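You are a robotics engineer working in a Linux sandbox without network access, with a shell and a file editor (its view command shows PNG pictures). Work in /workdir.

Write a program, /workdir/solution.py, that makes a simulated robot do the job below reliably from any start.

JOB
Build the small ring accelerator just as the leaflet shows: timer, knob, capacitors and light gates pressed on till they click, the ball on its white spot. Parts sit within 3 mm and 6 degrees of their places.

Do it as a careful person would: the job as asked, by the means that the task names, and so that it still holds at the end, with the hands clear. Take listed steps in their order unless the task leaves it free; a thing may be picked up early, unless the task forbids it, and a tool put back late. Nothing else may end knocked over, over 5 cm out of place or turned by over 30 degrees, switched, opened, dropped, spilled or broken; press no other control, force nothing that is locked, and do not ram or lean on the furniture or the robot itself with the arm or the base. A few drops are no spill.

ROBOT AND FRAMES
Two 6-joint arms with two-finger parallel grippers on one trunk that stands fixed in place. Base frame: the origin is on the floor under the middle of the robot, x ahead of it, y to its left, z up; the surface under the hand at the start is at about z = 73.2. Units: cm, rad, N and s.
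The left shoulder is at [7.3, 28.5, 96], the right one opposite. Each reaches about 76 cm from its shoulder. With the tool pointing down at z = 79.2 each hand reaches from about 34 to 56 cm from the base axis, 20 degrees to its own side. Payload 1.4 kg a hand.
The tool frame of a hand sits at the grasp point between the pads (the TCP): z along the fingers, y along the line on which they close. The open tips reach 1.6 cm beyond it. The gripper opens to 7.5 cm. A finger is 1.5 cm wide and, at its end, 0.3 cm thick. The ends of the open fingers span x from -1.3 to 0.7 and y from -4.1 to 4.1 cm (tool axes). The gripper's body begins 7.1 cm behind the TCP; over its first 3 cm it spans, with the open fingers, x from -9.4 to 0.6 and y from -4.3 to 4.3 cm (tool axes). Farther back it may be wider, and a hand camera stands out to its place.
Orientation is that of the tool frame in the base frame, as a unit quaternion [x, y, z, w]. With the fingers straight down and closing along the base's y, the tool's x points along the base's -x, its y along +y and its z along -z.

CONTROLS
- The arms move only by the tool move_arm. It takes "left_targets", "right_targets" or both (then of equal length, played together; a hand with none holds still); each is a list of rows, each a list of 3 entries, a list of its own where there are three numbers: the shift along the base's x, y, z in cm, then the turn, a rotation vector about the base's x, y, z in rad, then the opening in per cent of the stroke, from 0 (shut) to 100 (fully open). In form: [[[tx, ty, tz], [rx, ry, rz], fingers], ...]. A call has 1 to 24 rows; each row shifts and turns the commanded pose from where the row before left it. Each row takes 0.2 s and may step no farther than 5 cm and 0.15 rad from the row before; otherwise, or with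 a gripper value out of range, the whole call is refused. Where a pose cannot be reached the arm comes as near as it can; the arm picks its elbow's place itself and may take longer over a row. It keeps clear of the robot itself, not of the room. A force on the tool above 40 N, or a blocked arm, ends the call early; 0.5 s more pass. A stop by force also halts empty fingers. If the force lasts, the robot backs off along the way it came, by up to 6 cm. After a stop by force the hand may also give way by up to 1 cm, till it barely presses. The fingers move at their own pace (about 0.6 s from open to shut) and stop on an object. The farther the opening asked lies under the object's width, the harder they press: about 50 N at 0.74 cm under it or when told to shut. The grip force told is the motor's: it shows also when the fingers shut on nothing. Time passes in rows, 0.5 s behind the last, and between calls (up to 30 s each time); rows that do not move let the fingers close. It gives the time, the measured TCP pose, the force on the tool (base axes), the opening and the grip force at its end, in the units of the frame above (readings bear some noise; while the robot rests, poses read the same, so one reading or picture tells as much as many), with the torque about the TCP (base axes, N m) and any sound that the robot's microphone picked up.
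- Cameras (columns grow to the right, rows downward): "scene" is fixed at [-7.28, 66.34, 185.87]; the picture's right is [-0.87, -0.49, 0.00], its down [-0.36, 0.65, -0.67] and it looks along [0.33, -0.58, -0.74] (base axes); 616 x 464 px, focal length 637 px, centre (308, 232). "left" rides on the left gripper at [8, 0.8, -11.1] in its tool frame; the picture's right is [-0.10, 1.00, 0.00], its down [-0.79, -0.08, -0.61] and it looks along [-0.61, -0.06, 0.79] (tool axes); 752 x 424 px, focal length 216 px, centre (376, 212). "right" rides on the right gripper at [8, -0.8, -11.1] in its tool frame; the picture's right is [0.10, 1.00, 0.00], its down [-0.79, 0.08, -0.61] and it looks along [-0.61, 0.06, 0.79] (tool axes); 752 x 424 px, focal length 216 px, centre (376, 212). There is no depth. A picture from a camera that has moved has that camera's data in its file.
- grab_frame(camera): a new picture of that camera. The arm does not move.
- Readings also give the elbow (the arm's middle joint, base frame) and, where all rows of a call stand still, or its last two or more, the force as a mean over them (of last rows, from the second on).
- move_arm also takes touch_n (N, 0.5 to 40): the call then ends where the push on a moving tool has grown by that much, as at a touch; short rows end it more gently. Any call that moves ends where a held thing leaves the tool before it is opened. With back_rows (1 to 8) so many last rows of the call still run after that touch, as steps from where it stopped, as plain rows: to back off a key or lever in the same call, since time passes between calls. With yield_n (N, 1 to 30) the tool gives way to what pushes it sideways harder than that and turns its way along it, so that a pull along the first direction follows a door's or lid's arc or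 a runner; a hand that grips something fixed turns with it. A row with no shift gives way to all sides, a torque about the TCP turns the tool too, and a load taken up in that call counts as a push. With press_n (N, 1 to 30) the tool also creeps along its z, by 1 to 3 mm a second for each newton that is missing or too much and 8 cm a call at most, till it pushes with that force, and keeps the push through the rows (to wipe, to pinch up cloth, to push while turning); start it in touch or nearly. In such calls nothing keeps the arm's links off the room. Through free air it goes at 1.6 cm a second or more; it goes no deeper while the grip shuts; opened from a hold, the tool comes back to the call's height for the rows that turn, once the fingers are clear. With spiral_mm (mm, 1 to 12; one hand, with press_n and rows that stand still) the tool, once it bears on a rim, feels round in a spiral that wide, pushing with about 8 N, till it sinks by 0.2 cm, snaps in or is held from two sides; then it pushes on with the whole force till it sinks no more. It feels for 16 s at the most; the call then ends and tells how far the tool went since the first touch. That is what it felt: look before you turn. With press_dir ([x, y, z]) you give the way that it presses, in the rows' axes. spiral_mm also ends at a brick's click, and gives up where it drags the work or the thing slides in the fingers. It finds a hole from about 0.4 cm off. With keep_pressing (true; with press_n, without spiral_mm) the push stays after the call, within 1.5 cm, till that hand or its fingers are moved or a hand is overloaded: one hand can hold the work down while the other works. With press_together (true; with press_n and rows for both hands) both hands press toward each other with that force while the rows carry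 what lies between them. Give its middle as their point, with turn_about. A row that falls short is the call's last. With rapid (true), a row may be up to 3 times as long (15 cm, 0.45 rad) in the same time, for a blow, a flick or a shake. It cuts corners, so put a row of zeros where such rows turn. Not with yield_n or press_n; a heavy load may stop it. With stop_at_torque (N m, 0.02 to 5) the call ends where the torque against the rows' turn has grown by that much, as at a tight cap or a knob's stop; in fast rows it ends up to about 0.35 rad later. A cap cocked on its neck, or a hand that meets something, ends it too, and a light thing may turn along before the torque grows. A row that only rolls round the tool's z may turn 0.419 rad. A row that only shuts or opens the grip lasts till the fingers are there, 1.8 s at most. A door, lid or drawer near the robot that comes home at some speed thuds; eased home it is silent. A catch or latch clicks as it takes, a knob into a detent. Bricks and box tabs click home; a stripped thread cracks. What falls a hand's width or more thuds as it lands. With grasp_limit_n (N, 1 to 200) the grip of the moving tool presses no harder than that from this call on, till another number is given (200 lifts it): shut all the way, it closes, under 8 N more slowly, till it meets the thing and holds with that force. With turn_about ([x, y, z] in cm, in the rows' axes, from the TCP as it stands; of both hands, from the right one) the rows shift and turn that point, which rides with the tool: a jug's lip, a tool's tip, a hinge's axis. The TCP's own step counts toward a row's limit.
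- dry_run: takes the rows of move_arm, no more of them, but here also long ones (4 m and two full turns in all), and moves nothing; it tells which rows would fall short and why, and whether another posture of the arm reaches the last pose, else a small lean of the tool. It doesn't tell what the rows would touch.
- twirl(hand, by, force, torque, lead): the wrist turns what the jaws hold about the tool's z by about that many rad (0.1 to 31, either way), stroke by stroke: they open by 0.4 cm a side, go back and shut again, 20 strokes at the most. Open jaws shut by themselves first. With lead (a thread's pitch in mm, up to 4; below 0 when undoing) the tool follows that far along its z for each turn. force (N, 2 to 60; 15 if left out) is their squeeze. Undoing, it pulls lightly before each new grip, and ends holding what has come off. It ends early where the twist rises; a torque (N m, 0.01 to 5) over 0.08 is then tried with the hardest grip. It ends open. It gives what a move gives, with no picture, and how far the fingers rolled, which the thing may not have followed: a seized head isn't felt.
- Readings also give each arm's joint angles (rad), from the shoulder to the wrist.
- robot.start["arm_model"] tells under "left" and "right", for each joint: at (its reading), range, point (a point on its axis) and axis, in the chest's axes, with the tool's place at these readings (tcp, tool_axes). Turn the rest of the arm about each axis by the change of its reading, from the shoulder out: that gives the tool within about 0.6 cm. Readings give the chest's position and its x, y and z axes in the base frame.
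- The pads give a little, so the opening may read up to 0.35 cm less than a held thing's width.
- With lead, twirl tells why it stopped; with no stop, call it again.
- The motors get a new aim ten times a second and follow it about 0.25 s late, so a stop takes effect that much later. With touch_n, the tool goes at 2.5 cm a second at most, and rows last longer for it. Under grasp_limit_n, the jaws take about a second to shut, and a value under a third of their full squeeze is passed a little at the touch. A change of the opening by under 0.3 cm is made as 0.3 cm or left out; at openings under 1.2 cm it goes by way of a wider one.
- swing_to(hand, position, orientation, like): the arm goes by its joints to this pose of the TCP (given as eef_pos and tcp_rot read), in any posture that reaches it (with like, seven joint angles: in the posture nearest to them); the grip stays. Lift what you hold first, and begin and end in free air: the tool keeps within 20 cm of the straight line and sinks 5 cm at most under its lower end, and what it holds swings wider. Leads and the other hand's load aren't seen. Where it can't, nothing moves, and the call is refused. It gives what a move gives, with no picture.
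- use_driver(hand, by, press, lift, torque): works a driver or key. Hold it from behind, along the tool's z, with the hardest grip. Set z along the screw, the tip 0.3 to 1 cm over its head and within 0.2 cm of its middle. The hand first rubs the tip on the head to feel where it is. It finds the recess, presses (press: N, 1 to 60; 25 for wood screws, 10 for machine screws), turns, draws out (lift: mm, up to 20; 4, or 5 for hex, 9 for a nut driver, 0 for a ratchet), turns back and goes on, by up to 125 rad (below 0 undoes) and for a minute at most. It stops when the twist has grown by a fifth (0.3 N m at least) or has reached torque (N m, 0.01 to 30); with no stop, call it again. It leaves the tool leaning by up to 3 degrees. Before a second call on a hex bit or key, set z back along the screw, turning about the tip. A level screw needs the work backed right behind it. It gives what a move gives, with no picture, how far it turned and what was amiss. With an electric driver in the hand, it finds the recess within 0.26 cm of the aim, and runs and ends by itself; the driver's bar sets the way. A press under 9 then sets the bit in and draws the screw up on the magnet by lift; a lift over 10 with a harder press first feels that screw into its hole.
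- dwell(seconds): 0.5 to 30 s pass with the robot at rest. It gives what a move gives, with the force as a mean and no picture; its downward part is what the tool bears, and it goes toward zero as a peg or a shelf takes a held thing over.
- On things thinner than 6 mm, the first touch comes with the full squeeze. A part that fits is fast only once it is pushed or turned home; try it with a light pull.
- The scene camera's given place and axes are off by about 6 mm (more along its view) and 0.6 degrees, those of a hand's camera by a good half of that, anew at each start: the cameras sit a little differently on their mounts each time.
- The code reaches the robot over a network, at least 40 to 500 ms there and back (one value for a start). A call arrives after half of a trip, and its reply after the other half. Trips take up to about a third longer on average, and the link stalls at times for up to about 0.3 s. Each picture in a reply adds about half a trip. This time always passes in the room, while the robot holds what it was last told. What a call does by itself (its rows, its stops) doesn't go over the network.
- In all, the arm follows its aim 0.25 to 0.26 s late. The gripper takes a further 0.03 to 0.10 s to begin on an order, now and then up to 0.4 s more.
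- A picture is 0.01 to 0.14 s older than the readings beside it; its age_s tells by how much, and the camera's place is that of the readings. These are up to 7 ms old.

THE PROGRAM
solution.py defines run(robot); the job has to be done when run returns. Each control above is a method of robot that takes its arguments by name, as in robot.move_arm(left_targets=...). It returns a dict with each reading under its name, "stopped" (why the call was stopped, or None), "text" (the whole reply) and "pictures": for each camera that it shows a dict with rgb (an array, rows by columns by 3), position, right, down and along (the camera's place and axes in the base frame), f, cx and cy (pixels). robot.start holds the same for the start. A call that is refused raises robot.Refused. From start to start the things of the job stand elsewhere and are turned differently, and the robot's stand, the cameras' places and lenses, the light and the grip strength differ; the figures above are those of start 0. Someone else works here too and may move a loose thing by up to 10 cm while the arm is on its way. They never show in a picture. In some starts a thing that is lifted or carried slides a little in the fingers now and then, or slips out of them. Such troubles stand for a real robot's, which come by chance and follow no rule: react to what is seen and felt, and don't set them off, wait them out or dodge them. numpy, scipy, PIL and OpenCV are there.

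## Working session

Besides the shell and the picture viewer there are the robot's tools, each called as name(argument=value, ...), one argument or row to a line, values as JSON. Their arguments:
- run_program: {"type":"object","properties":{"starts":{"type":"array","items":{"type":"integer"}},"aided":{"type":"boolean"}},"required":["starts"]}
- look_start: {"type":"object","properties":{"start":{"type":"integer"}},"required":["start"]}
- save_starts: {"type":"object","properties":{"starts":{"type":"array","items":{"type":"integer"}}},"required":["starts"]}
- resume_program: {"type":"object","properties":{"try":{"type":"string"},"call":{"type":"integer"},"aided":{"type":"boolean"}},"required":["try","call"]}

Start 0 reads:
time_s: 0.0
left_eef_pos: [27.39, -0.53, 94.97]
left_tcp_rot: [0.002, 1.0, -0.001, 0.003]
left_ft_force: [-0.1, 0.6, 0.0]
left_torque: [0.0, 0.02, -0.02]
left_opening: 7.5
left_finger_force: 0.0
left_joint angles: [0.871, 0.497, 0.0, 1.321, 1.318, 1.574, 0.867]
left_elbow: [15.38, 18.8, 119.19]
right_eef_pos: [15.76, -54.48, 102.39]
right_tcp_rot: [0.001, 1.0, -0.004, -0.001]
right_ft_force: [-0.6, 0.0, 0.0]
right_torque: [0.01, -0.03, 0.0]
right_opening: 7.5
right_finger_force: 0.1
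right_joint angles: [-1.044, 0.047, 0.0, 1.602, 1.485, 1.576, -1.042]
right_elbow: [7.6, -32.8, 122.39]
chest position: [-0.0, 0.0, 95.99]
chest axes: [[1.0, 0.0, 0.0], [0.0, 1.0, 0.0], [0.0, 0.0, 1.0]]
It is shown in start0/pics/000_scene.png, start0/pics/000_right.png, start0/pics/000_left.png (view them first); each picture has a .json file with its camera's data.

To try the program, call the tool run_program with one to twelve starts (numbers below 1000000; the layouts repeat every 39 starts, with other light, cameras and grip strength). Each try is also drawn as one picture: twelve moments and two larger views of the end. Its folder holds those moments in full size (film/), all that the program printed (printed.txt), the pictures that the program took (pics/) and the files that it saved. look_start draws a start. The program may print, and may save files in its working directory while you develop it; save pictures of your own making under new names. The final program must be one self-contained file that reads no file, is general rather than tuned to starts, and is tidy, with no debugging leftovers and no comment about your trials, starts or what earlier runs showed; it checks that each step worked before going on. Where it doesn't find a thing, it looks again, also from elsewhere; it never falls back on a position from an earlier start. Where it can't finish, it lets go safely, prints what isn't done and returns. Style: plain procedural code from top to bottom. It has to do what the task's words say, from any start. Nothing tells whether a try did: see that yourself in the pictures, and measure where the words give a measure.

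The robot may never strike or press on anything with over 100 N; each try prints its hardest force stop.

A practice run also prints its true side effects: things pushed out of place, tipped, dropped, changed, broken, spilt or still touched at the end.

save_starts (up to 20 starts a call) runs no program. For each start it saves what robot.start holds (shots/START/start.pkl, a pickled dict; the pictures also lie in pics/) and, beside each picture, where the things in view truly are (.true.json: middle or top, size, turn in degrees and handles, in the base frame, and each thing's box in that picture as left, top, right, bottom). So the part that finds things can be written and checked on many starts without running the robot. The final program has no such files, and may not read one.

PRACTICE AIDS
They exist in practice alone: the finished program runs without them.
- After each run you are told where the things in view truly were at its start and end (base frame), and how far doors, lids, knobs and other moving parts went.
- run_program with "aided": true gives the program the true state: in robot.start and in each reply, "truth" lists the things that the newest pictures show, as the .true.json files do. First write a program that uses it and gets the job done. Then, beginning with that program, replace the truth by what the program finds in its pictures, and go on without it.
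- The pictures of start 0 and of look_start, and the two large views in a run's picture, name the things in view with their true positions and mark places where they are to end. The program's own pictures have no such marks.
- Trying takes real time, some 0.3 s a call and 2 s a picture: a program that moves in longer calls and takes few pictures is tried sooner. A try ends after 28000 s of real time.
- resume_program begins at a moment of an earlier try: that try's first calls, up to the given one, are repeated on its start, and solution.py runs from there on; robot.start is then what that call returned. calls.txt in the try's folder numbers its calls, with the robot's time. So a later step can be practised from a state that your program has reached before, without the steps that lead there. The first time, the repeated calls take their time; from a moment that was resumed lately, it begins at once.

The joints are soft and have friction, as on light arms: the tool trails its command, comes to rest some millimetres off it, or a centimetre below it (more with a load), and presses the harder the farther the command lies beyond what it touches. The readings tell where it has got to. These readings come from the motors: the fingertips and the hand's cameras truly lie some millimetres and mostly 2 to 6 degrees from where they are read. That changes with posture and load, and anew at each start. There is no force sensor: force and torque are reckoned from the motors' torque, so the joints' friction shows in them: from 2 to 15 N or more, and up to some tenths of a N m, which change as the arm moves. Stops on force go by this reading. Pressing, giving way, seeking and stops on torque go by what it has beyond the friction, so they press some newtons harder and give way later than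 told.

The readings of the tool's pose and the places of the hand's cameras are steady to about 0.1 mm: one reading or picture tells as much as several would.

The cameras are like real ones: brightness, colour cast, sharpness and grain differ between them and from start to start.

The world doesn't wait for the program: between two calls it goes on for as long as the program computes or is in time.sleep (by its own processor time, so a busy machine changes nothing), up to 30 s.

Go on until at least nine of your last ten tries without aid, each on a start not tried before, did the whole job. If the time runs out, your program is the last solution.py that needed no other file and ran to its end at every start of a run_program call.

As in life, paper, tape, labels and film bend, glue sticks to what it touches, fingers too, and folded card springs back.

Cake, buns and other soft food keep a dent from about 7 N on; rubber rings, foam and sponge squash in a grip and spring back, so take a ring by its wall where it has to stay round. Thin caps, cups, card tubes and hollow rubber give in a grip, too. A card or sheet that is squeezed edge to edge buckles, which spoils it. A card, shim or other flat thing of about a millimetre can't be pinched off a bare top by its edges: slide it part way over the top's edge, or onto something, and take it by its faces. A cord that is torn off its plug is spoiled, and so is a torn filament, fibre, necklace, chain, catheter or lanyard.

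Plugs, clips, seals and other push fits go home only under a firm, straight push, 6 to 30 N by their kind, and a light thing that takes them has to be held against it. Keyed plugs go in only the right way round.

```bash
cd /workdir; ls -laR . | head -50; cat start0/pics/*.json; nproc; free -g; python3 -c "import cv2, scipy, numpy; print(cv2.__version__, scipy.__version__, numpy.__version__)"
```

```text
.:
total 16
drwxr-xr-x  4 agent agent 4096 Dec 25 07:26 .
drwxr-xr-x 22 root  root  4096 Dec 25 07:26 ..
drwxr-xr-x  2 agent agent 4096 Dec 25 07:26 pics
drwxr-xr-x  3 agent agent 4096 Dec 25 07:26 start0

./pics:
total 8
drwxr-xr-x 2 agent agent 4096 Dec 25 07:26 .
drwxr-xr-x 4 agent agent 4096 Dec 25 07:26 ..

./start0:
total 12
drwxr-xr-x 3 agent agent 4096 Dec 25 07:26 .
drwxr-xr-x 4 agent agent 4096 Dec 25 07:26 ..
drwxr-xr-x 2 agent agent 4096 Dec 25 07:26 pics

./start0/pics:
total 1228
drwxr-xr-x 2 agent agent   4096 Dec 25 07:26 .
drwxr-xr-x 3 agent agent   4096 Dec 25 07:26 ..
-rw-r--r-- 1 agent agent    194 Jan  1  1970 000_left.json
-rw-r--r-- 1 agent agent 400254 Jan  1  1970 000_left.png
-rw-r--r-- 1 agent agent    192 Jan  1  1970 000_right.json
-rw-r--r-- 1 agent agent 427975 Jan  1  1970 000_right.png
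-rw-r--r-- 1 agent agent    197 Jan  1  1970 000_scene.json
-rw-r--r-- 1 agent agent 403657 Jan  1  1970 000_scene.png
{"position": [19.21, 0.42, 105.96], "right": [0.1006, 0.995, -0.0001], "down": [0.783, -0.0792, 0.6169], "along": [0.6138, -0.0621, -0.787], "f": 215.7, "cx": 376.0, "cy": 212.0, "age_s": 0.033}{"position": [7.67, -55.2, 113.6], "right": [-0.0958, 0.9954, -0.0068], "down": [0.7881, 0.08, 0.6104], "along": [0.6081, 0.0531, -0.792], "f": 215.7, "cx": 376.0, "cy": 212.0, "age_s": 0.026}{"position": [-7.28, 66.34, 185.87], "right": [-0.8718, -0.4899, 0.0], "down": [-0.3636, 0.6471, -0.6701], "along": [0.3283, -0.5842, -0.7422], "f": 637.4, "cx": 308.0, "cy": 232.0, "age_s": 0.017}2
               total        used        free      shared  buff/cache   available
Mem:               3           0           3           0           0           3
Swap:              0           0           0
4.12.0 1.16.1 2.3.5
```

View /workdir/start0/pics/000_scene.png

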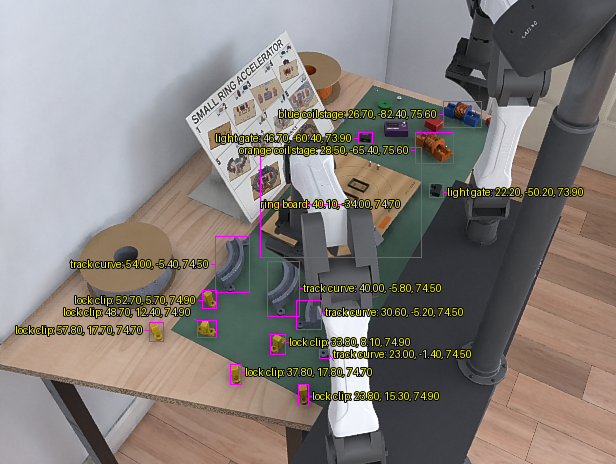

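View /workdir/start0/pics/000_left.png

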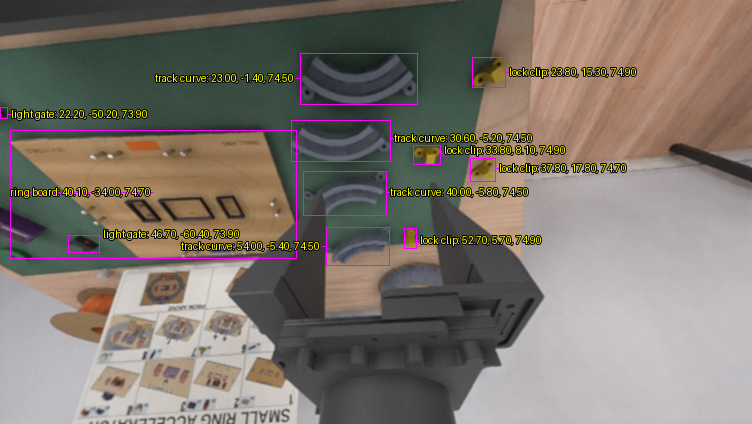

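View /workdir/start0/pics/000_right.png

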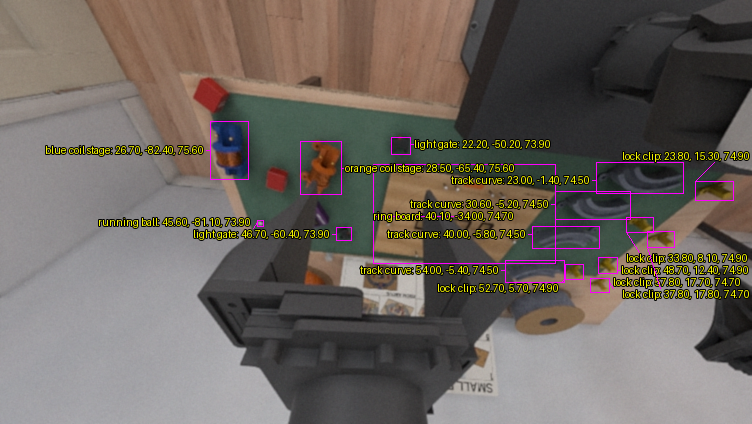

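save_starts(
  starts=[0,1,2,3,4,5,6,7,8,9,10,11,12,13,14,15,16,17,18,19],
)

```text
shots/0: start.pkl, pics/000_scene.true.json, pics/000_right.true.json, pics/000_left.true.json
shots/1: start.pkl, pics/000_scene.true.json, pics/000_right.true.json, pics/000_left.true.json
shots/2: start.pkl, pics/000_scene.true.json, pics/000_right.true.json, pics/000_left.true.json
shots/3: start.pkl, pics/000_scene.true.json, pics/000_right.true.json, pics/000_left.true.json
shots/4: start.pkl, pics/000_scene.true.json, pics/000_right.true.json, pics/000_left.true.json
shots/5: start.pkl, pics/000_scene.true.json, pics/000_right.true.json, pics/000_left.true.json
shots/6: start.pkl, pics/000_scene.true.json, pics/000_right.true.json, pics/000_left.true.json
shots/7: start.pkl, pics/000_scene.true.json, pics/000_right.true.json, pics/000_left.true.json
shots/8: start.pkl, pics/000_scene.true.json, pics/000_right.true.json, pics/000_left.true.json
shots/9: start.pkl, pics/000_scene.true.json, pics/000_right.true.json, pics/000_left.true.json
shots/10: start.pkl, pics/000_scene.true.json, pics/000_right.true.json, pics/000_left.true.json
shots/11: start.pkl, pics/000_scene.true.json, pics/000_right.true.json, pics/000_left.true.json
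shots/12: start.pkl, pics/000_scene.true.json, pics/000_right.true.json, pics/000_left.true.json
shots/13: start.pkl, pics/000_scene.true.json, pics/000_right.true.json, pics/000_left.true.json
shots/14: start.pkl, pics/000_scene.true.json, pics/000_right.true.json, pics/000_left.true.json
shots/15: start.pkl, pics/000_scene.true.json, pics/000_right.true.json, pics/000_left.true.json
shots/16: start.pkl, pics/000_scene.true.json, pics/000_right.true.json, pics/000_left.true.json
shots/17: start.pkl, pics/000_scene.true.json, pics/000_right.true.json, pics/000_left.true.json
shots/18: start.pkl, pics/000_scene.true.json, pics/000_right.true.json, pics/000_left.true.json
shots/19: start.pkl, pics/000_scene.true.json, pics/000_right.true.json, pics/000_left.true.json
```

look_start(
  start=1,
)

```text
time_s: 0.0
left_eef_pos: [32.49, 8.04, 94.84]
left_tcp_rot: [0.0, 1.0, 0.002, 0.001]
left_ft_force: [-0.2, -0.3, 0.1]
left_torque: [0.0, 0.01, 0.02]
left_opening: 7.5
left_finger_force: 0.1
left_joint angles: [0.62, 0.419, 0.0, 1.442, 1.281, 1.574, 0.62]
left_elbow: [16.41, 22.59, 120.09]
right_eef_pos: [27.43, -57.96, 95.03]
right_tcp_rot: [0.0, 1.0, -0.005, -0.002]
right_ft_force: [-0.6, 0.1, 0.2]
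right_torque: [0.0, 0.03, -0.05]
right_opening: 7.5
right_finger_force: 0.1
right_joint angles: [-0.82, 0.419, 0.0, 1.435, 1.283, 1.58, -0.822]
right_elbow: [14.68, -39.32, 120.09]
chest position: [0.0, 0.01, 96.02]
chest axes: [[1.0, 0.0, 0.0], [0.0, 1.0, 0.0], [0.0, 0.0, 1.0]]
pictures: runs/002_start1/pics/000_scene.png, runs/002_start1/pics/000_right.png, runs/002_start1/pics/000_left.png
```

```bash
cd /workdir; ls shots/0 shots/0/pics; for c in scene left right; do python3 -c "
import json
d=json.load(open('shots/0/pics/000_$c.true.json'))
print(type(d))
if isinstance(d,dict):
  for k,v in d.items():
    if isinstance(v,list):
      print(k)
      for x in v: print('  ',x)
    else: print(k,v)
else:
  for x in d: print(x)
"; done; python3 -c "
import pickle
d=pickle.load(open('shots/0/start.pkl','rb'))
for k,v in d.items():
  if k!='pictures': print(k,v)
"
```

```text
shots/0:
pics
start.pkl

shots/0/pics:
000_left.json
000_left.png
000_left.true.json
000_right.json
000_right.png
000_right.true.json
000_scene.json
000_scene.png
000_scene.true.json
<class 'dict'>
time_s 0.0
things
   {'name': 'ring board', 'centre': [40.1, -34.0, 74.7], 'size': [35.2, 25.6, 2.9], 'yaw': -93.0, 'tilt': 0, 'foot_top_z': [73.2, 76.1], 'box': [260, 147, 421, 257]}
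   {'name': 'track curve', 'centre': [23.0, -1.4, 74.5], 'size': [5.0, 15.2, 2.6], 'yaw': -3.0, 'tilt': 0, 'foot_top_z': [73.2, 75.8], 'box': [319, 349, 329, 358]}
   {'name': 'track curve', 'centre': [30.6, -5.2, 74.5], 'size': [5.0, 15.2, 2.6], 'yaw': -3.0, 'tilt': 0, 'foot_top_z': [73.2, 75.8], 'box': [296, 300, 321, 329]}
   {'name': 'track curve', 'centre': [40.0, -5.8, 74.5], 'size': [5.0, 15.2, 2.6], 'yaw': -170.0, 'tilt': 0, 'foot_top_z': [73.2, 75.8], 'box': [267, 261, 299, 316]}
   {'name': 'track curve', 'centre': [54.0, -5.4, 74.5], 'size': [5.0, 15.2, 2.6], 'yaw': -161.0, 'tilt': 0, 'foot_top_z': [73.2, 75.8], 'box': [215, 236, 249, 292]}
   {'name': 'orange coil stage', 'centre': [28.5, -65.4, 75.6], 'size': [9.9, 5.8, 4.9], 'yaw': -23.0, 'tilt': 0, 'foot_top_z': [73.2, 78.1], 'box': [415, 132, 453, 163]}
   {'name': 'blue coil stage', 'centre': [26.7, -82.4, 75.6], 'size': [9.9, 5.8, 4.9], 'yaw': -7.0, 'tilt': 0, 'foot_top_z': [73.2, 78.1], 'box': [443, 101, 481, 127]}
   {'name': 'lock clip', 'centre': [33.8, 8.1, 74.9], 'size': [4.0, 1.6, 3.3], 'yaw': -93.0, 'tilt': 0, 'foot_top_z': [73.2, 76.5], 'box': [270, 334, 285, 354]}
   {'name': 'lock clip', 'centre': [48.7, 12.4, 74.9], 'size': [4.0, 1.6, 3.3], 'yaw': 14.0, 'tilt': 0, 'foot_top_z': [73.2, 76.5], 'box': [197, 320, 216, 337]}
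   {'name': 'lock clip', 'centre': [52.7, 5.7, 74.9], 'size': [4.0, 1.6, 3.3], 'yaw': -18.0, 'tilt': 0, 'foot_top_z': [73.2, 76.5], 'box': [202, 290, 216, 308]}
   {'name': 'lock clip', 'centre': [57.8, 17.7, 74.7], 'size': [4.0, 1.6, 3.3], 'yaw': -29.0, 'tilt': 0, 'foot_top_z': [73.0, 76.3], 'box': [149, 322, 163, 341]}
   {'name': 'lock clip', 'centre': [37.8, 17.8, 74.7], 'size': [4.0, 1.6, 3.3], 'yaw': -47.0, 'tilt': 0, 'foot_top_z': [73.0, 76.3], 'box': [230, 364, 241, 384]}
   {'name': 'lock clip', 'centre': [23.8, 15.3, 74.9], 'size': [4.0, 1.6, 3.3], 'yaw': 127.0, 'tilt': 0, 'foot_top_z': [73.2, 76.5], 'box': [298, 384, 308, 405]}
   {'name': 'running ball', 'centre': [45.6, -81.1, 73.9], 'size': [1.4, 1.4, 1.4], 'yaw': -157.0, 'tilt': 0, 'foot_top_z': [73.2, 74.6]}
   {'name': 'light gate', 'centre': [22.2, -50.2, 73.9], 'size': [1.4, 3.4, 2.8], 'yaw': 9.0, 'tilt': 90, 'foot_top_z': [73.2, 74.6], 'box': [429, 183, 443, 197]}
   {'name': 'light gate', 'centre': [46.7, -60.4, 73.9], 'size': [1.4, 3.4, 2.8], 'yaw': -71.0, 'tilt': 90, 'foot_top_z': [73.2, 74.6], 'box': [358, 132, 372, 143]}
<class 'dict'>
time_s 0.0
things
   {'name': 'ring board', 'centre': [40.1, -34.0, 74.7], 'size': [35.2, 25.6, 2.9], 'yaw': -93.0, 'tilt': 0, 'foot_top_z': [73.2, 76.1], 'box': [10, 130, 296, 258]}
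   {'name': 'track curve', 'centre': [23.0, -1.4, 74.5], 'size': [5.0, 15.2, 2.6], 'yaw': -3.0, 'tilt': 0, 'foot_top_z': [73.2, 75.8], 'box': [300, 53, 417, 104]}
   {'name': 'track curve', 'centre': [30.6, -5.2, 74.5], 'size': [5.0, 15.2, 2.6], 'yaw': -3.0, 'tilt': 0, 'foot_top_z': [73.2, 75.8], 'box': [291, 120, 390, 161]}
   {'name': 'track curve', 'centre': [40.0, -5.8, 74.5], 'size': [5.0, 15.2, 2.6], 'yaw': -170.0, 'tilt': 0, 'foot_top_z': [73.2, 75.8], 'box': [303, 171, 386, 215]}
   {'name': 'track curve', 'centre': [54.0, -5.4, 74.5], 'size': [5.0, 15.2, 2.6], 'yaw': -161.0, 'tilt': 0, 'foot_top_z': [73.2, 75.8], 'box': [326, 227, 389, 265]}
   {'name': 'orange coil stage', 'centre': [28.5, -65.4, 75.6], 'size': [9.9, 5.8, 4.9], 'yaw': -23.0, 'tilt': 0, 'foot_top_z': [73.2, 78.1]}
   {'name': 'blue coil stage', 'centre': [26.7, -82.4, 75.6], 'size': [9.9, 5.8, 4.9], 'yaw': -7.0, 'tilt': 0, 'foot_top_z': [73.2, 78.1]}
   {'name': 'lock clip', 'centre': [33.8, 8.1, 74.9], 'size': [4.0, 1.6, 3.3], 'yaw': -93.0, 'tilt': 0, 'foot_top_z': [73.2, 76.5], 'box': [413, 145, 440, 164]}
   {'name': 'lock clip', 'centre': [48.7, 12.4, 74.9], 'size': [4.0, 1.6, 3.3], 'yaw': 14.0, 'tilt': 0, 'foot_top_z': [73.2, 76.5]}
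   {'name': 'lock clip', 'centre': [52.7, 5.7, 74.9], 'size': [4.0, 1.6, 3.3], 'yaw': -18.0, 'tilt': 0, 'foot_top_z': [73.2, 76.5], 'box': [404, 228, 416, 248]}
   {'name': 'lock clip', 'centre': [57.8, 17.7, 74.7], 'size': [4.0, 1.6, 3.3], 'yaw': -29.0, 'tilt': 0, 'foot_top_z': [73.0, 76.3]}
   {'name': 'lock clip', 'centre': [37.8, 17.8, 74.7], 'size': [4.0, 1.6, 3.3], 'yaw': -47.0, 'tilt': 0, 'foot_top_z': [73.0, 76.3], 'box': [470, 158, 495, 181]}
   {'name': 'lock clip', 'centre': [23.8, 15.3, 74.9], 'size': [4.0, 1.6, 3.3], 'yaw': 127.0, 'tilt': 0, 'foot_top_z': [73.2, 76.5], 'box': [472, 57, 505, 87]}
   {'name': 'running ball', 'centre': [45.6, -81.1, 73.9], 'size': [1.4, 1.4, 1.4], 'yaw': -157.0, 'tilt': 0, 'foot_top_z': [73.2, 74.6]}
   {'name': 'light gate', 'centre': [22.2, -50.2, 73.9], 'size': [1.4, 3.4, 2.8], 'yaw': 9.0, 'tilt': 90, 'foot_top_z': [73.2, 74.6], 'box': [0, 107, 7, 118]}
   {'name': 'light gate', 'centre': [46.7, -60.4, 73.9], 'size': [1.4, 3.4, 2.8], 'yaw': -71.0, 'tilt': 90, 'foot_top_z': [73.2, 74.6], 'box': [68, 235, 99, 252]}
<class 'dict'>
time_s 0.0
things
   {'name': 'ring board', 'centre': [40.1, -34.0, 74.7], 'size': [35.2, 25.6, 2.9], 'yaw': -93.0, 'tilt': 0, 'foot_top_z': [73.2, 76.1], 'box': [373, 164, 555, 263]}
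   {'name': 'track curve', 'centre': [23.0, -1.4, 74.5], 'size': [5.0, 15.2, 2.6], 'yaw': -3.0, 'tilt': 0, 'foot_top_z': [73.2, 75.8], 'box': [596, 162, 683, 193]}
   {'name': 'track curve', 'centre': [30.6, -5.2, 74.5], 'size': [5.0, 15.2, 2.6], 'yaw': -3.0, 'tilt': 0, 'foot_top_z': [73.2, 75.8], 'box': [555, 191, 630, 219]}
   {'name': 'track curve', 'centre': [40.0, -5.8, 74.5], 'size': [5.0, 15.2, 2.6], 'yaw': -170.0, 'tilt': 0, 'foot_top_z': [73.2, 75.8], 'box': [532, 226, 599, 248]}
   {'name': 'track curve', 'centre': [54.0, -5.4, 74.5], 'size': [5.0, 15.2, 2.6], 'yaw': -161.0, 'tilt': 0, 'foot_top_z': [73.2, 75.8], 'box': [505, 260, 564, 282]}
   {'name': 'orange coil stage', 'centre': [28.5, -65.4, 75.6], 'size': [9.9, 5.8, 4.9], 'yaw': -23.0, 'tilt': 0, 'foot_top_z': [73.2, 78.1], 'box': [300, 141, 341, 194]}
   {'name': 'blue coil stage', 'centre': [26.7, -82.4, 75.6], 'size': [9.9, 5.8, 4.9], 'yaw': -7.0, 'tilt': 0, 'foot_top_z': [73.2, 78.1], 'box': [210, 121, 248, 179]}
   {'name': 'lock clip', 'centre': [33.8, 8.1, 74.9], 'size': [4.0, 1.6, 3.3], 'yaw': -93.0, 'tilt': 0, 'foot_top_z': [73.2, 76.5], 'box': [626, 217, 653, 232]}
   {'name': 'lock clip', 'centre': [48.7, 12.4, 74.9], 'size': [4.0, 1.6, 3.3], 'yaw': 14.0, 'tilt': 0, 'foot_top_z': [73.2, 76.5], 'box': [598, 257, 617, 273]}
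   {'name': 'lock clip', 'centre': [52.7, 5.7, 74.9], 'size': [4.0, 1.6, 3.3], 'yaw': -18.0, 'tilt': 0, 'foot_top_z': [73.2, 76.5], 'box': [565, 264, 583, 279]}
   {'name': 'lock clip', 'centre': [57.8, 17.7, 74.7], 'size': [4.0, 1.6, 3.3], 'yaw': -29.0, 'tilt': 0, 'foot_top_z': [73.0, 76.3], 'box': [590, 278, 609, 292]}
   {'name': 'lock clip', 'centre': [37.8, 17.8, 74.7], 'size': [4.0, 1.6, 3.3], 'yaw': -47.0, 'tilt': 0, 'foot_top_z': [73.0, 76.3], 'box': [647, 231, 674, 247]}
   {'name': 'lock clip', 'centre': [23.8, 15.3, 74.9], 'size': [4.0, 1.6, 3.3], 'yaw': 127.0, 'tilt': 0, 'foot_top_z': [73.2, 76.5], 'box': [695, 181, 733, 200]}
   {'name': 'running ball', 'centre': [45.6, -81.1, 73.9], 'size': [1.4, 1.4, 1.4], 'yaw': -157.0, 'tilt': 0, 'foot_top_z': [73.2, 74.6], 'box': [257, 220, 263, 226]}
   {'name': 'light gate', 'centre': [22.2, -50.2, 73.9], 'size': [1.4, 3.4, 2.8], 'yaw': 9.0, 'tilt': 90, 'foot_top_z': [73.2, 74.6], 'box': [391, 137, 410, 154]}
   {'name': 'light gate', 'centre': [46.7, -60.4, 73.9], 'size': [1.4, 3.4, 2.8], 'yaw': -71.0, 'tilt': 90, 'foot_top_z': [73.2, 74.6], 'box': [336, 227, 351, 240]}
stopped None
text time_s: 0.0
left_eef_pos: [27.39, -0.53, 94.97]
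left_tcp_rot: [0.002, 1.0, -0.001, 0.003]
left_ft_force: [-0.1, 0.6, 0.0]
left_torque: [0.0, 0.02, -0.02]
left_opening: 7.5
left_finger_force: 0.0
left_joint angles: [0.871, 0.497, 0.0, 1.321, 1.318, 1.574, 0.867]
left_elbow: [15.38, 18.8, 119.19]
right_eef_pos: [15.76, -54.48, 102.39]
right_tcp_rot: [0.001, 1.0, -0.004, -0.001]
right_ft_force: [-0.6, 0.0, 0.0]
right_torque: [0.01, -0.03, 0.0]
right_opening: 7.5
right_finger_force: 0.1
right_joint angles: [-1.044, 0.047, 0.0, 1.602, 1.485, 1.576, -1.042]
right_elbow: [7.6, -32.8, 122.39]
chest position: [-0.0, 0.0, 95.99]
chest axes: [[1.0, 0.0, 0.0], [0.0, 1.0, 0.0], [0.0, 0.0, 1.0]]
time_s 0.0
left_eef_pos [27.39, -0.53, 94.97]
left_tcp_rot [0.002, 1.0, -0.001, 0.003]
left_ft_force [-0.1, 0.6, 0.0]
left_torque [0.0, 0.02, -0.02]
left_opening 7.5
left_finger_force 0.0
left_joint angles [0.871, 0.497, 0.0, 1.321, 1.318, 1.574, 0.867]
left_elbow [15.38, 18.8, 119.19]
right_eef_pos [15.76, -54.48, 102.39]
right_tcp_rot [0.001, 1.0, -0.004, -0.001]
right_ft_force [-0.6, 0.0, 0.0]
right_torque [0.01, -0.03, 0.0]
right_opening 7.5
right_finger_force 0.1
right_joint angles [-1.044, 0.047, 0.0, 1.602, 1.485, 1.576, -1.042]
right_elbow [7.6, -32.8, 122.39]
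chest position [-0.0, 0.0, 95.99]
chest axes [[1.0, 0.0, 0.0], [0.0, 1.0, 0.0], [0.0, 0.0, 1.0]]
arm_model {'left': {'at': [0.87109, 0.49742, 0.0, 1.32087, 1.3186, 1.57394, 0.8683], 'range': [[-2.58309, 3.01942], [-1.53589, 2.05949], [0.0, 0.0], [0.03491, 3.05433], [-1.53589, 1.53589], [0.03491, 3.10669], [-2.05949, 2.05949]], 'point': [[6.0, 30.0, -4.09], [7.29, 28.47, 0.0], [7.29, 28.47, 0.0], [15.4, 18.83, 23.2], [31.64, -0.47, 23.02], [34.21, -3.51, 15.63], [31.68, -0.5, 12.09]], 'axis': [[0.0, 0.0, -1.0], [0.7651, 0.644, 0.0], [0.0, 0.0, 0.0], [0.7651, 0.644, 0.0], [0.7651, 0.644, 0.0], [0.6439, -0.7651, 0.0047], [-0.0055, 0.0015, 1.0]], 'slides': [False, False, False, False, False, False, False], 'tcp': [27.36, -0.51, -1.04], 'tool_axes': [[-1.0, 0.0029, -0.0055], [0.0029, 1.0, -0.0015], [0.0055, -0.0015, -1.0]]}, 'right': {'at': [-1.04301, 0.04712, 0.0, 1.60291, 1.48562, 1.57638, -1.04196], 'range': [[-2.58309, 3.01942], [-1.53589, 2.05949], [0.0, 0.0], [0.03491, 3.05433], [-1.53589, 1.53589], [0.03491, 3.10669], [-2.05949, 2.05949]], 'point': [[6.0, -30.0, -4.09], [7.01, -31.73, 0.0], [7.01, -31.73, 0.0], [7.63, -32.8, 26.37], [20.17, -54.31, 30.41], [22.18, -57.76, 23.04], [20.19, -54.38, 19.48]], 'axis': [[0.0, 0.0, 1.0], [0.8639, 0.5036, 0.0], [0.0, 0.0, 0.0], [0.8639, 0.5036, 0.0], [0.8639, 0.5036, 0.0], [-0.5036, 0.8639, -0.006], [-0.0018, -0.008, -1.0]], 'slides': [False, False, False, False, False, False, False], 'tcp': [15.76, -54.48, 6.39], 'tool_axes': [[-1.0, 0.001, 0.0018], [0.001, 1.0, -0.008], [-0.0018, -0.008, -1.0]]}}
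```

View /workdir/runs/002_start1/pics/000_scene.png

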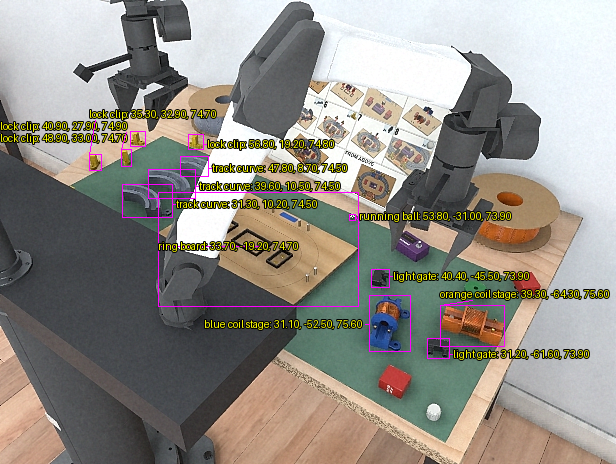

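```bash
cd /workdir; mkdir -p dev v; cat > dev/mont.py <<'E'
import pickle,sys,numpy as np,cv2
def load(s): return pickle.load(open(f'/workdir/shots/{s}/start.pkl','rb'))
if __name__=='__main__':
    cam=sys.argv[1]; ss=[int(x) for x in sys.argv[3:]]
    ims=[load(s)['pictures'][cam]['rgb'][:,:,::-1].copy() for s in ss]
    for im,s in zip(ims,ss): cv2.putText(im,str(s),(5,25),0,0.9,(0,0,255),2)
    n=3 if cam=='scene' else 2
    while len(ims)%n: ims.append(ims[0]*0)
    cv2.imwrite(sys.argv[2],np.vstack([np.hstack(ims[i:i+n]) for i in range(0,len(ims),n)]))
E
python3 dev/mont.py scene v/a.png 0 1 2 3 4 5 6 7 8; python3 dev/mont.py scene v/b.png 9 10 11 12 13 14 15 16 17
```

```text
(no output)
```

View /workdir/v/a.png

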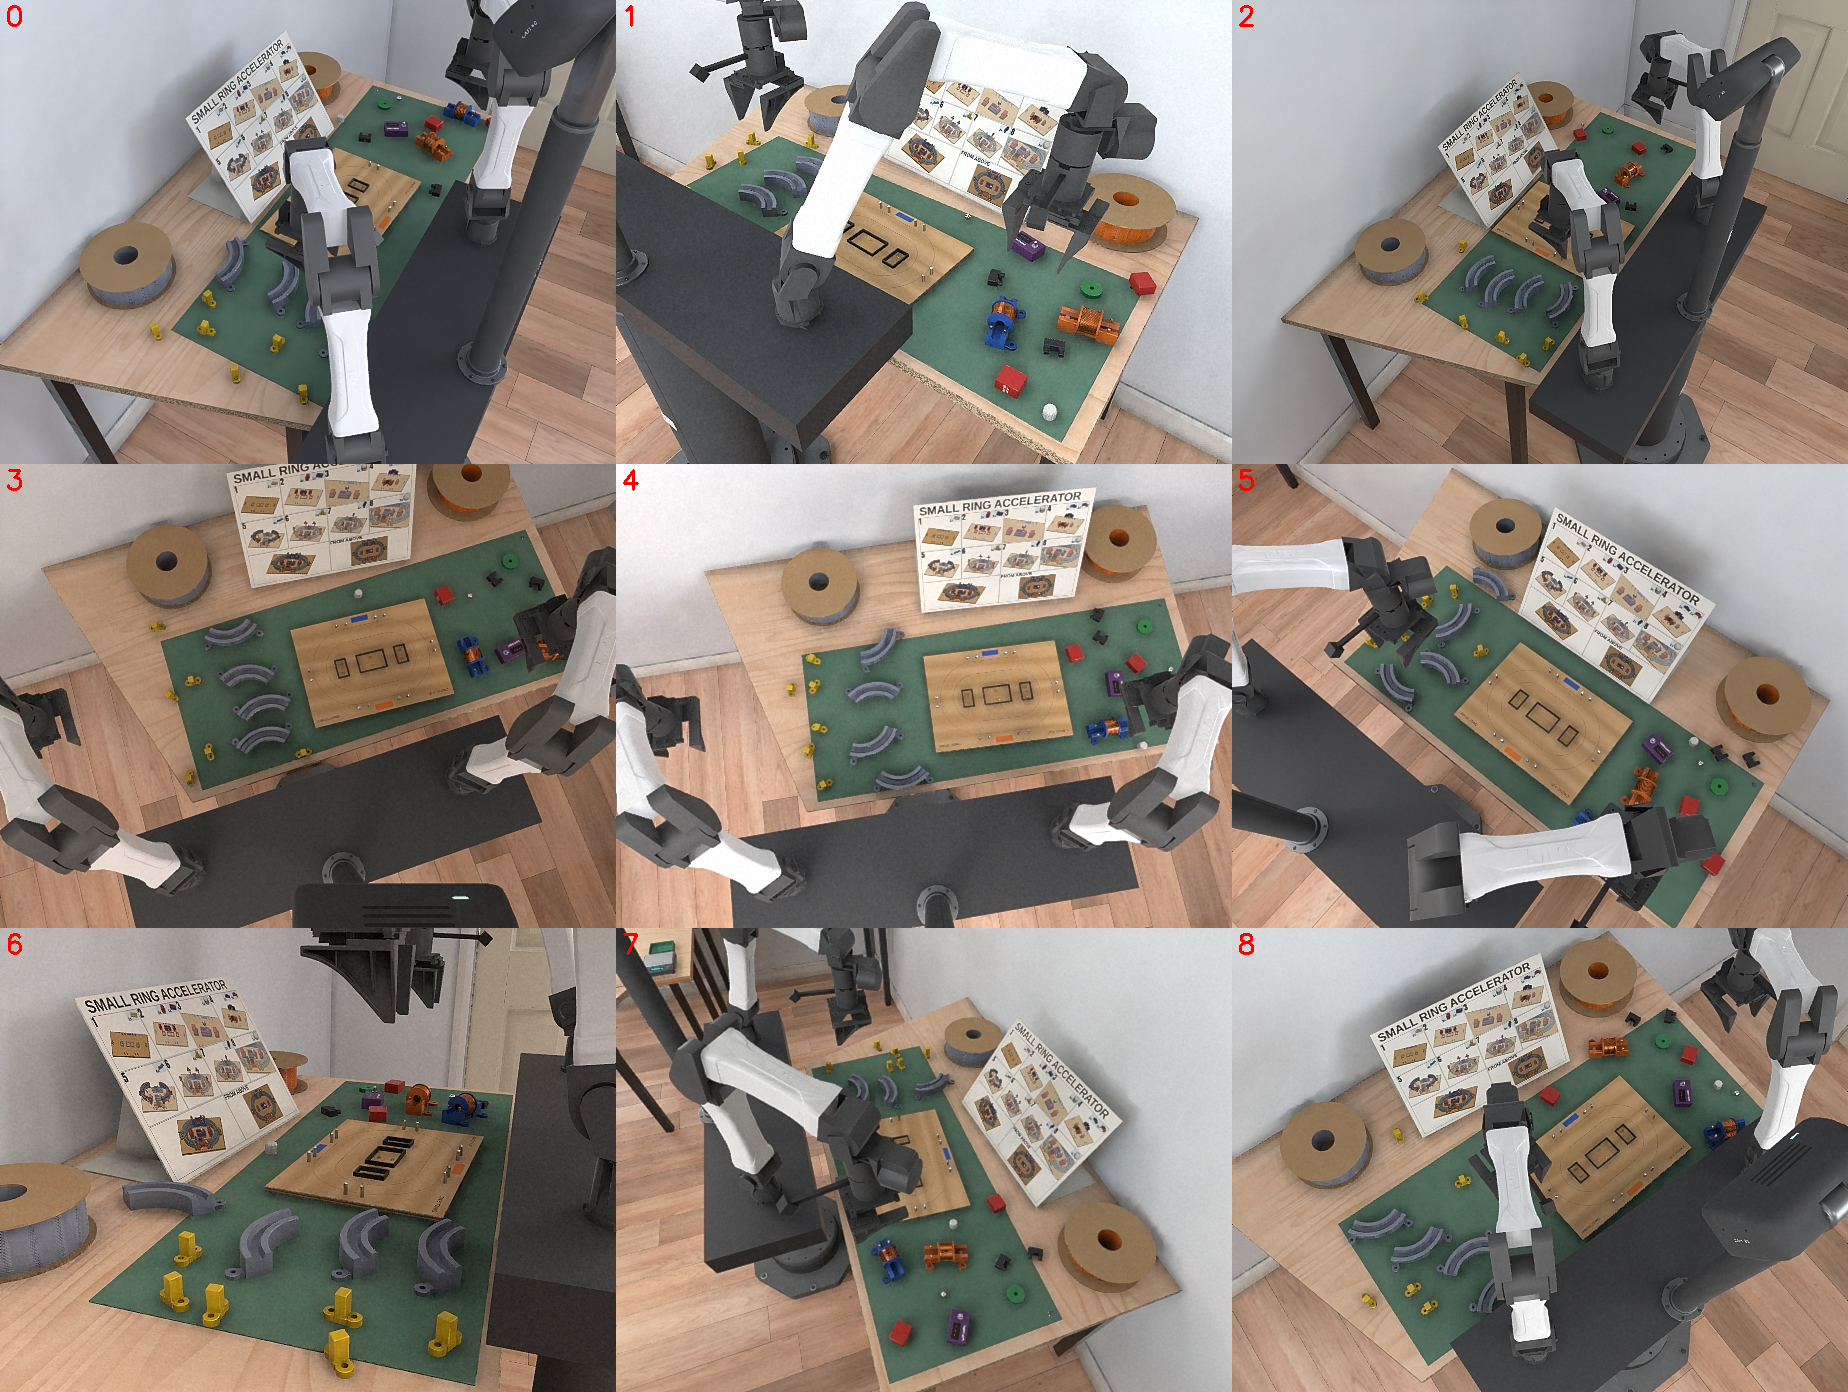

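View /workdir/v/b.png

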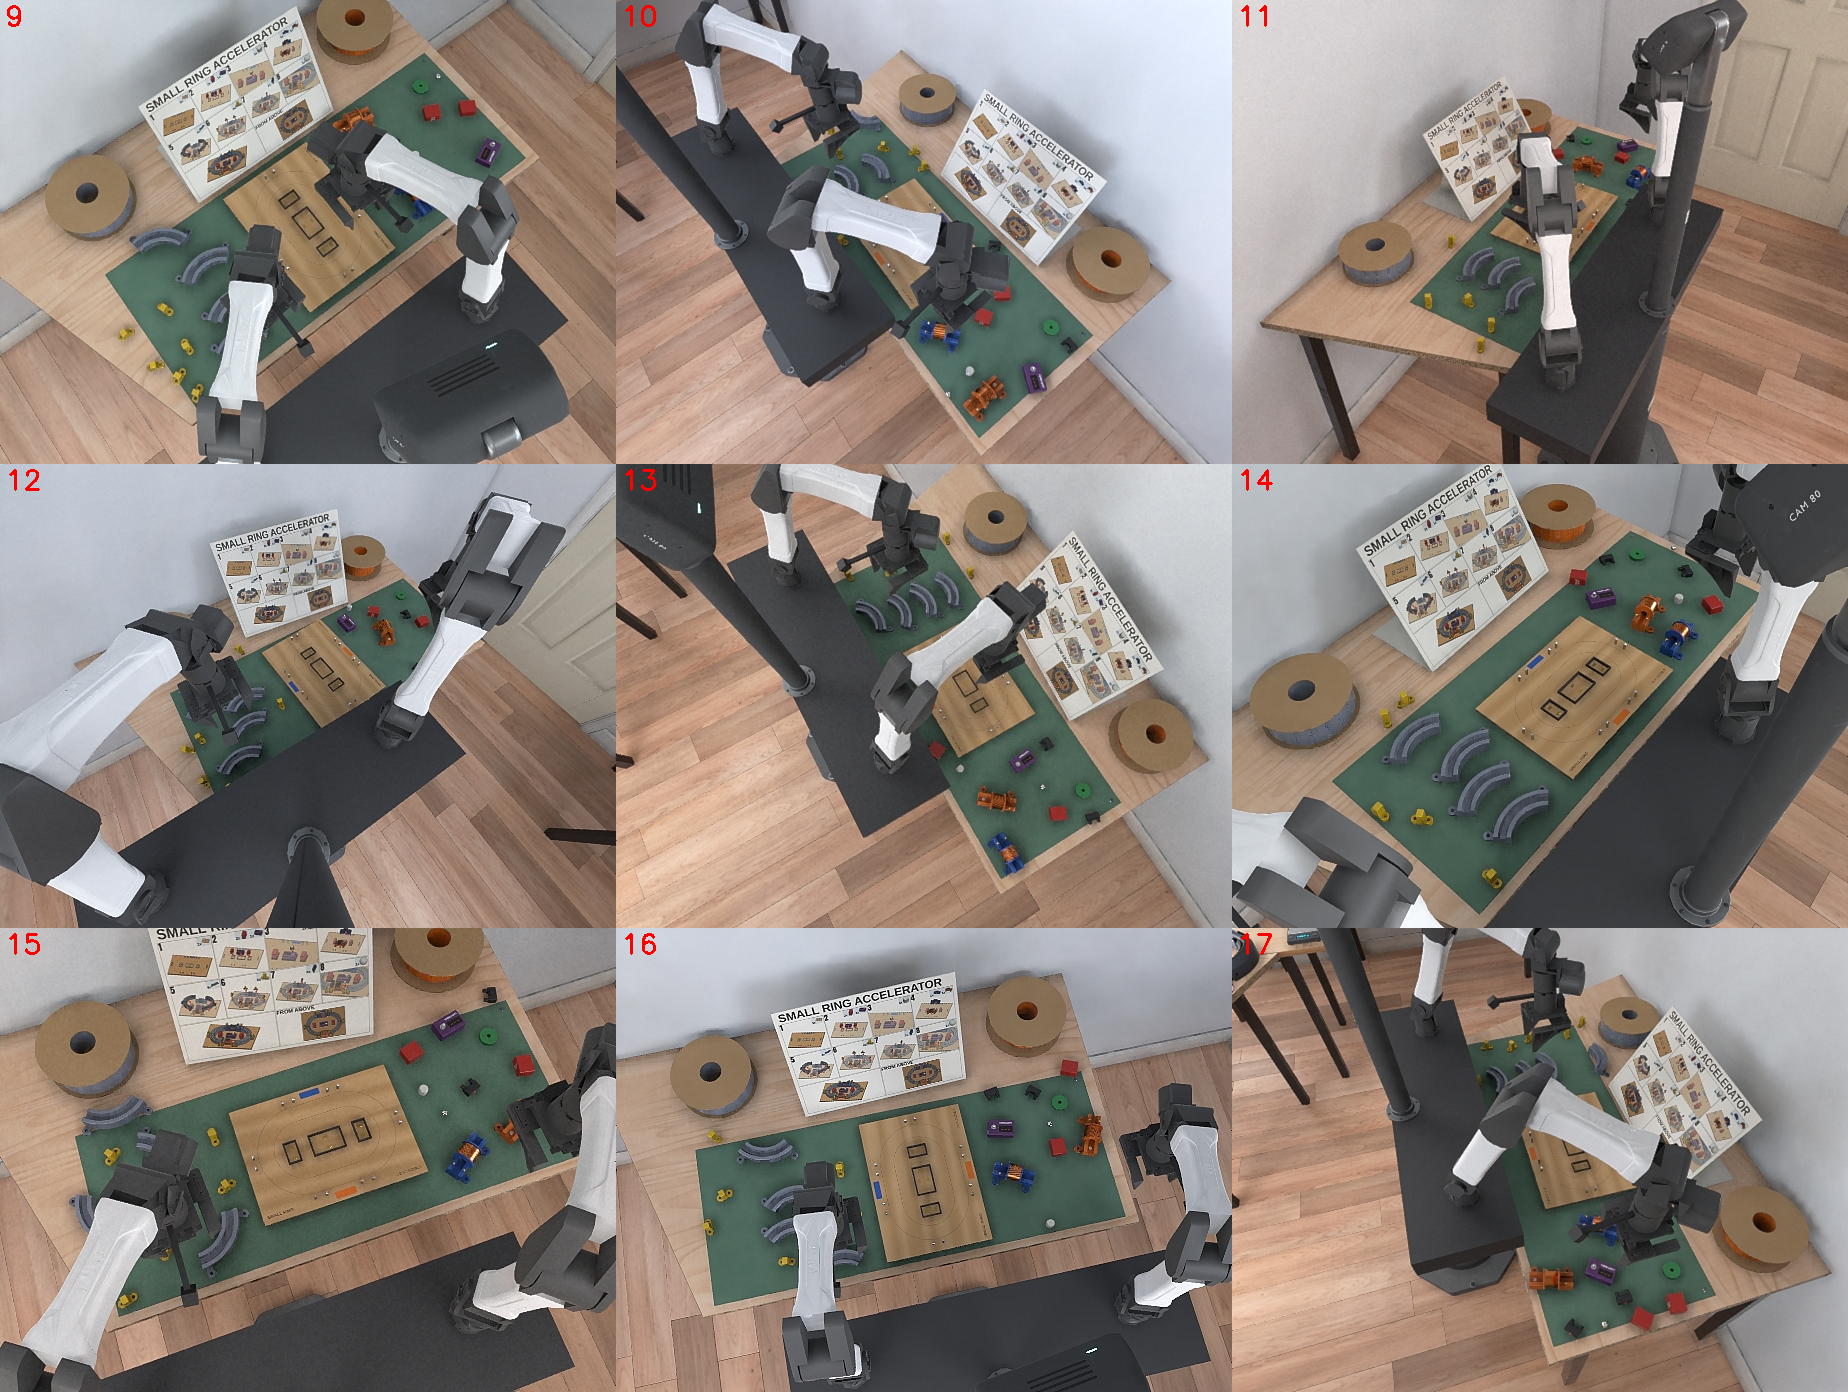

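```bash
cd /workdir; python3 -c "
import sys; sys.path.insert(0,'dev')
from mont import *
im=load(6)['pictures']['scene']['rgb'][:,:,::-1]
cv2.imwrite('v/a.png',cv2.resize(im[30:460,60:500],None,fx=3.2,fy=3.2,interpolation=cv2.INTER_CUBIC))
import json,collections
names=collections.Counter()
for s in range(20):
  d=json.load(open(f'shots/{s}/pics/000_scene.true.json'))
  p=load(s)
  b=[t for t in d['things'] if t['name']=='ring board'][0]
  print(s,b['centre'],b['yaw'],b['foot_top_z'],p['pictures']['scene']['position'],p['pictures']['scene']['f'],p['pictures']['left']['f'],p['pictures']['right']['f'],p['chest position'],len(d['things']), p['left_eef_pos'],p['right_eef_pos'])
  for t in d['things']: names[(t['name'],tuple(t['size']),t['tilt'],tuple(t.keys()))]+=1
for k,v in names.items(): print(k,v)
"
```

```text
0 [40.1, -34.0, 74.7] -93.0 [73.2, 76.1] [ -7.28  66.34 185.87] 637.4 215.7 215.7 [-0.0, 0.0, 95.99] 16 [27.39, -0.53, 94.97] [15.76, -54.48, 102.39]
1 [33.7, -19.2, 74.7] -94.0 [73.2, 76.1] [-29.4  -76.72 145.81] 537.6 215.7 215.7 [0.0, 0.01, 96.02] 16 [32.49, 8.04, 94.84] [27.43, -57.96, 95.03]
2 [41.9, -13.5, 74.7] 179.0 [73.2, 76.1] [-21.81  96.41 217.77] 637.4 215.7 215.7 [0.01, -0.0, 96.0] 16 [25.97, 8.16, 98.94] [31.79, -53.81, 94.96]
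3 [39.0, -23.2, 74.7] -94.0 [73.2, 76.1] [ 12.31   3.16 194.69] 503.9 215.7 215.7 [-0.0, 0.0, 96.0] 16 [36.92, 46.06, 94.9] [22.05, -50.12, 102.07]
4 [41.2, -23.7, 74.7] -92.0 [73.2, 76.1] [ 15.89  -1.5  195.23] 481.0 215.7 215.7 [-0.01, 0.0, 96.0] 16 [35.66, 48.02, 94.91] [23.6, -49.43, 98.38]
5 [46.2, -19.5, 74.7] -90.0 [73.2, 76.1] [ 15.02 -42.58 182.53] 474.5 215.7 215.7 [-0.02, -0.01, 95.99] 16 [32.1, 9.56, 94.88] [22.5, -49.85, 101.17]
6 [34.8, -7.5, 74.7] -94.0 [73.2, 76.1] [ 16.78  86.77 109.92] 636.2 215.7 215.7 [0.0, -0.02, 96.0] 16 [30.08, 14.4, 101.3] [34.8, -49.85, 94.73]
7 [40.9, -23.8, 74.7] -94.0 [73.2, 76.1] [ 25.23 -88.82 164.07] 397.8 215.7 215.7 [0.0, -0.01, 96.0] 16 [31.48, 11.01, 94.91] [23.5, -49.59, 97.07]
8 [33.0, -9.7, 74.7] -86.0 [73.2, 76.1] [ -2.08  34.47 216.98] 637.4 215.7 215.7 [0.01, -0.0, 96.01] 16 [30.2, 14.29, 98.53] [34.7, -49.5, 94.51]
9 [46.1, -15.4, 74.7] 0.0 [73.2, 76.1] [  5.4   14.27 219.27] 637.4 215.7 215.7 [0.0, -0.0, 96.01] 16 [26.7, 5.49, 98.11] [33.55, -20.75, 98.35]
10 [35.8, -23.7, 74.7] -92.0 [73.2, 76.1] [  2.73 -73.3  177.38] 406.0 215.7 215.7 [-0.01, 0.01, 95.99] 16 [26.98, 4.49, 94.91] [21.17, -51.33, 96.91]
11 [38.3, -29.8, 74.7] -90.0 [73.2, 76.1] [-28.72 104.04 199.69] 637.4 215.7 215.7 [-0.0, 0.0, 96.01] 16 [27.3, -0.91, 94.95] [22.81, -60.51, 94.94]
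12 [36.5, -31.1, 74.7] 4.0 [73.2, 76.1] [  0.79  -3.35 147.89] 254.7 215.7 215.7 [0.0, -0.01, 96.0] 16 [27.33, 0.95, 95.03] [21.66, -61.33, 95.05]
13 [36.2, -19.5, 74.7] -90.0 [73.2, 76.1] [  5.1  -47.1  189.61] 417.7 215.7 215.7 [-0.01, 0.0, 95.99] 16 [26.13, 8.05, 98.41] [32.0, -23.09, 101.51]
14 [38.0, -26.5, 74.7] -90.0 [73.2, 76.1] [ -6.2   37.64 172.73] 585.5 215.7 215.7 [-0.01, -0.01, 95.99] 16 [38.43, 43.04, 94.81] [20.16, -52.28, 97.54]
15 [46.7, -19.3, 74.7] -90.0 [73.2, 76.1] [ 12.47  -2.9  187.46] 571.9 215.7 215.7 [-0.01, -0.01, 95.99] 16 [31.39, 11.57, 94.85] [24.07, -48.62, 99.88]
16 [45.6, 6.4, 74.7] 0.0 [73.2, 76.1] [  7.16  13.75 225.64] 637.4 215.7 215.7 [-0.0, -0.01, 95.99] 16 [28.69, 27.15, 94.97] [29.97, -40.07, 94.63]
17 [37.7, -15.6, 74.7] -91.0 [73.2, 76.1] [  7.5  -81.81 171.85] 428.8 215.7 215.7 [0.01, 0.01, 95.99] 16 [32.51, 7.66, 94.83] [30.98, -54.55, 94.91]
18 [36.0, -25.0, 74.7] -4.0 [73.2, 76.1] [  2.01  40.92 175.04] 635.9 215.7 215.7 [-0.0, 0.01, 96.01] 16 [39.34, 41.19, 94.46] [27.92, -32.98, 94.96]
19 [33.4, -29.7, 74.7] -91.0 [73.2, 76.1] [ -4.49 -19.69 227.56] 637.4 215.7 215.7 [0.01, 0.02, 96.01] 16 [27.35, 0.27, 94.98] [19.59, -62.61, 94.92]
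('ring board', (35.2, 25.6, 2.9), 0, ('name', 'centre', 'size', 'yaw', 'tilt', 'foot_top_z', 'box')) 20
('track curve', (5.0, 15.2, 2.6), 0, ('name', 'centre', 'size', 'yaw', 'tilt', 'foot_top_z', 'box')) 69
('orange coil stage', (9.9, 5.8, 4.9), 0, ('name', 'centre', 'size', 'yaw', 'tilt', 'foot_top_z', 'box')) 19
('blue coil stage', (9.9, 5.8, 4.9), 0, ('name', 'centre', 'size', 'yaw', 'tilt', 'foot_top_z', 'box')) 18
('lock clip', (4.0, 1.6, 3.3), 0, ('name', 'centre', 'size', 'yaw', 'tilt', 'foot_top_z', 'box')) 96
('running ball', (1.4, 1.4, 1.4), 0, ('name', 'centre', 'size', 'yaw', 'tilt', 'foot_top_z')) 14
('light gate', (1.4, 3.4, 2.8), 90, ('name', 'centre', 'size', 'yaw', 'tilt', 'foot_top_z', 'box')) 37
('track curve', (5.0, 15.2, 2.6), 0, ('name', 'centre', 'size', 'yaw', 'tilt', 'foot_top_z')) 5
('lock clip', (4.0, 1.6, 3.3), 5, ('name', 'centre', 'size', 'yaw', 'tilt', 'foot_top_z', 'box')) 4
('lock clip', (4.0, 1.6, 3.3), 0, ('name', 'centre', 'size', 'yaw', 'tilt', 'foot_top_z')) 12
('running ball', (1.4, 1.4, 1.4), 0, ('name', 'centre', 'size', 'yaw', 'tilt', 'foot_top_z', 'box')) 4
('blue coil stage', (9.9, 5.8, 4.9), 0, ('name', 'centre', 'size', 'yaw', 'tilt', 'foot_top_z')) 2
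('film capacitor', (2.2, 4.0, 3.4), 90, ('name', 'centre', 'size', 'yaw', 'tilt', 'foot_top_z')) 1
('orange coil stage', (9.9, 5.8, 4.9), 0, ('name', 'centre', 'size', 'yaw', 'tilt', 'foot_top_z')) 1
('lock clip', (4.0, 1.6, 3.3), 7, ('name', 'centre', 'size', 'yaw', 'tilt', 'foot_top_z', 'box')) 2
('track curve', (5.0, 15.2, 2.6), 2, ('name', 'centre', 'size', 'yaw', 'tilt', 'foot_top_z', 'box')) 3
('lock clip', (4.0, 1.6, 3.3), 4, ('name', 'centre', 'size', 'yaw', 'tilt', 'foot_top_z')) 1
('track curve', (5.0, 15.2, 2.6), 1, ('name', 'centre', 'size', 'yaw', 'tilt', 'foot_top_z', 'box')) 2
('lock clip', (4.0, 1.6, 3.3), 4, ('name', 'centre', 'size', 'yaw', 'tilt', 'foot_top_z', 'box')) 2
('light gate', (1.4, 3.4, 2.8), 90, ('name', 'centre', 'size', 'yaw', 'tilt', 'foot_top_z')) 3
('lock clip', (4.0, 1.6, 3.3), 5, ('name', 'centre', 'size', 'yaw', 'tilt', 'foot_top_z')) 1
('lock clip', (4.0, 1.6, 3.3), 9, ('name', 'centre', 'size', 'yaw', 'tilt', 'foot_top_z', 'box')) 1
('lock clip', (4.0, 1.6, 3.3), 3, ('name', 'centre', 'size', 'yaw', 'tilt', 'foot_top_z', 'box')) 1
('running ball', (1.4, 1.4, 1.4), 10, ('name', 'centre', 'size', 'yaw', 'tilt', 'foot_top_z')) 1
('track curve', (5.0, 15.2, 2.6), 3, ('name', 'centre', 'size', 'yaw', 'tilt', 'foot_top_z', 'box')) 1
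```

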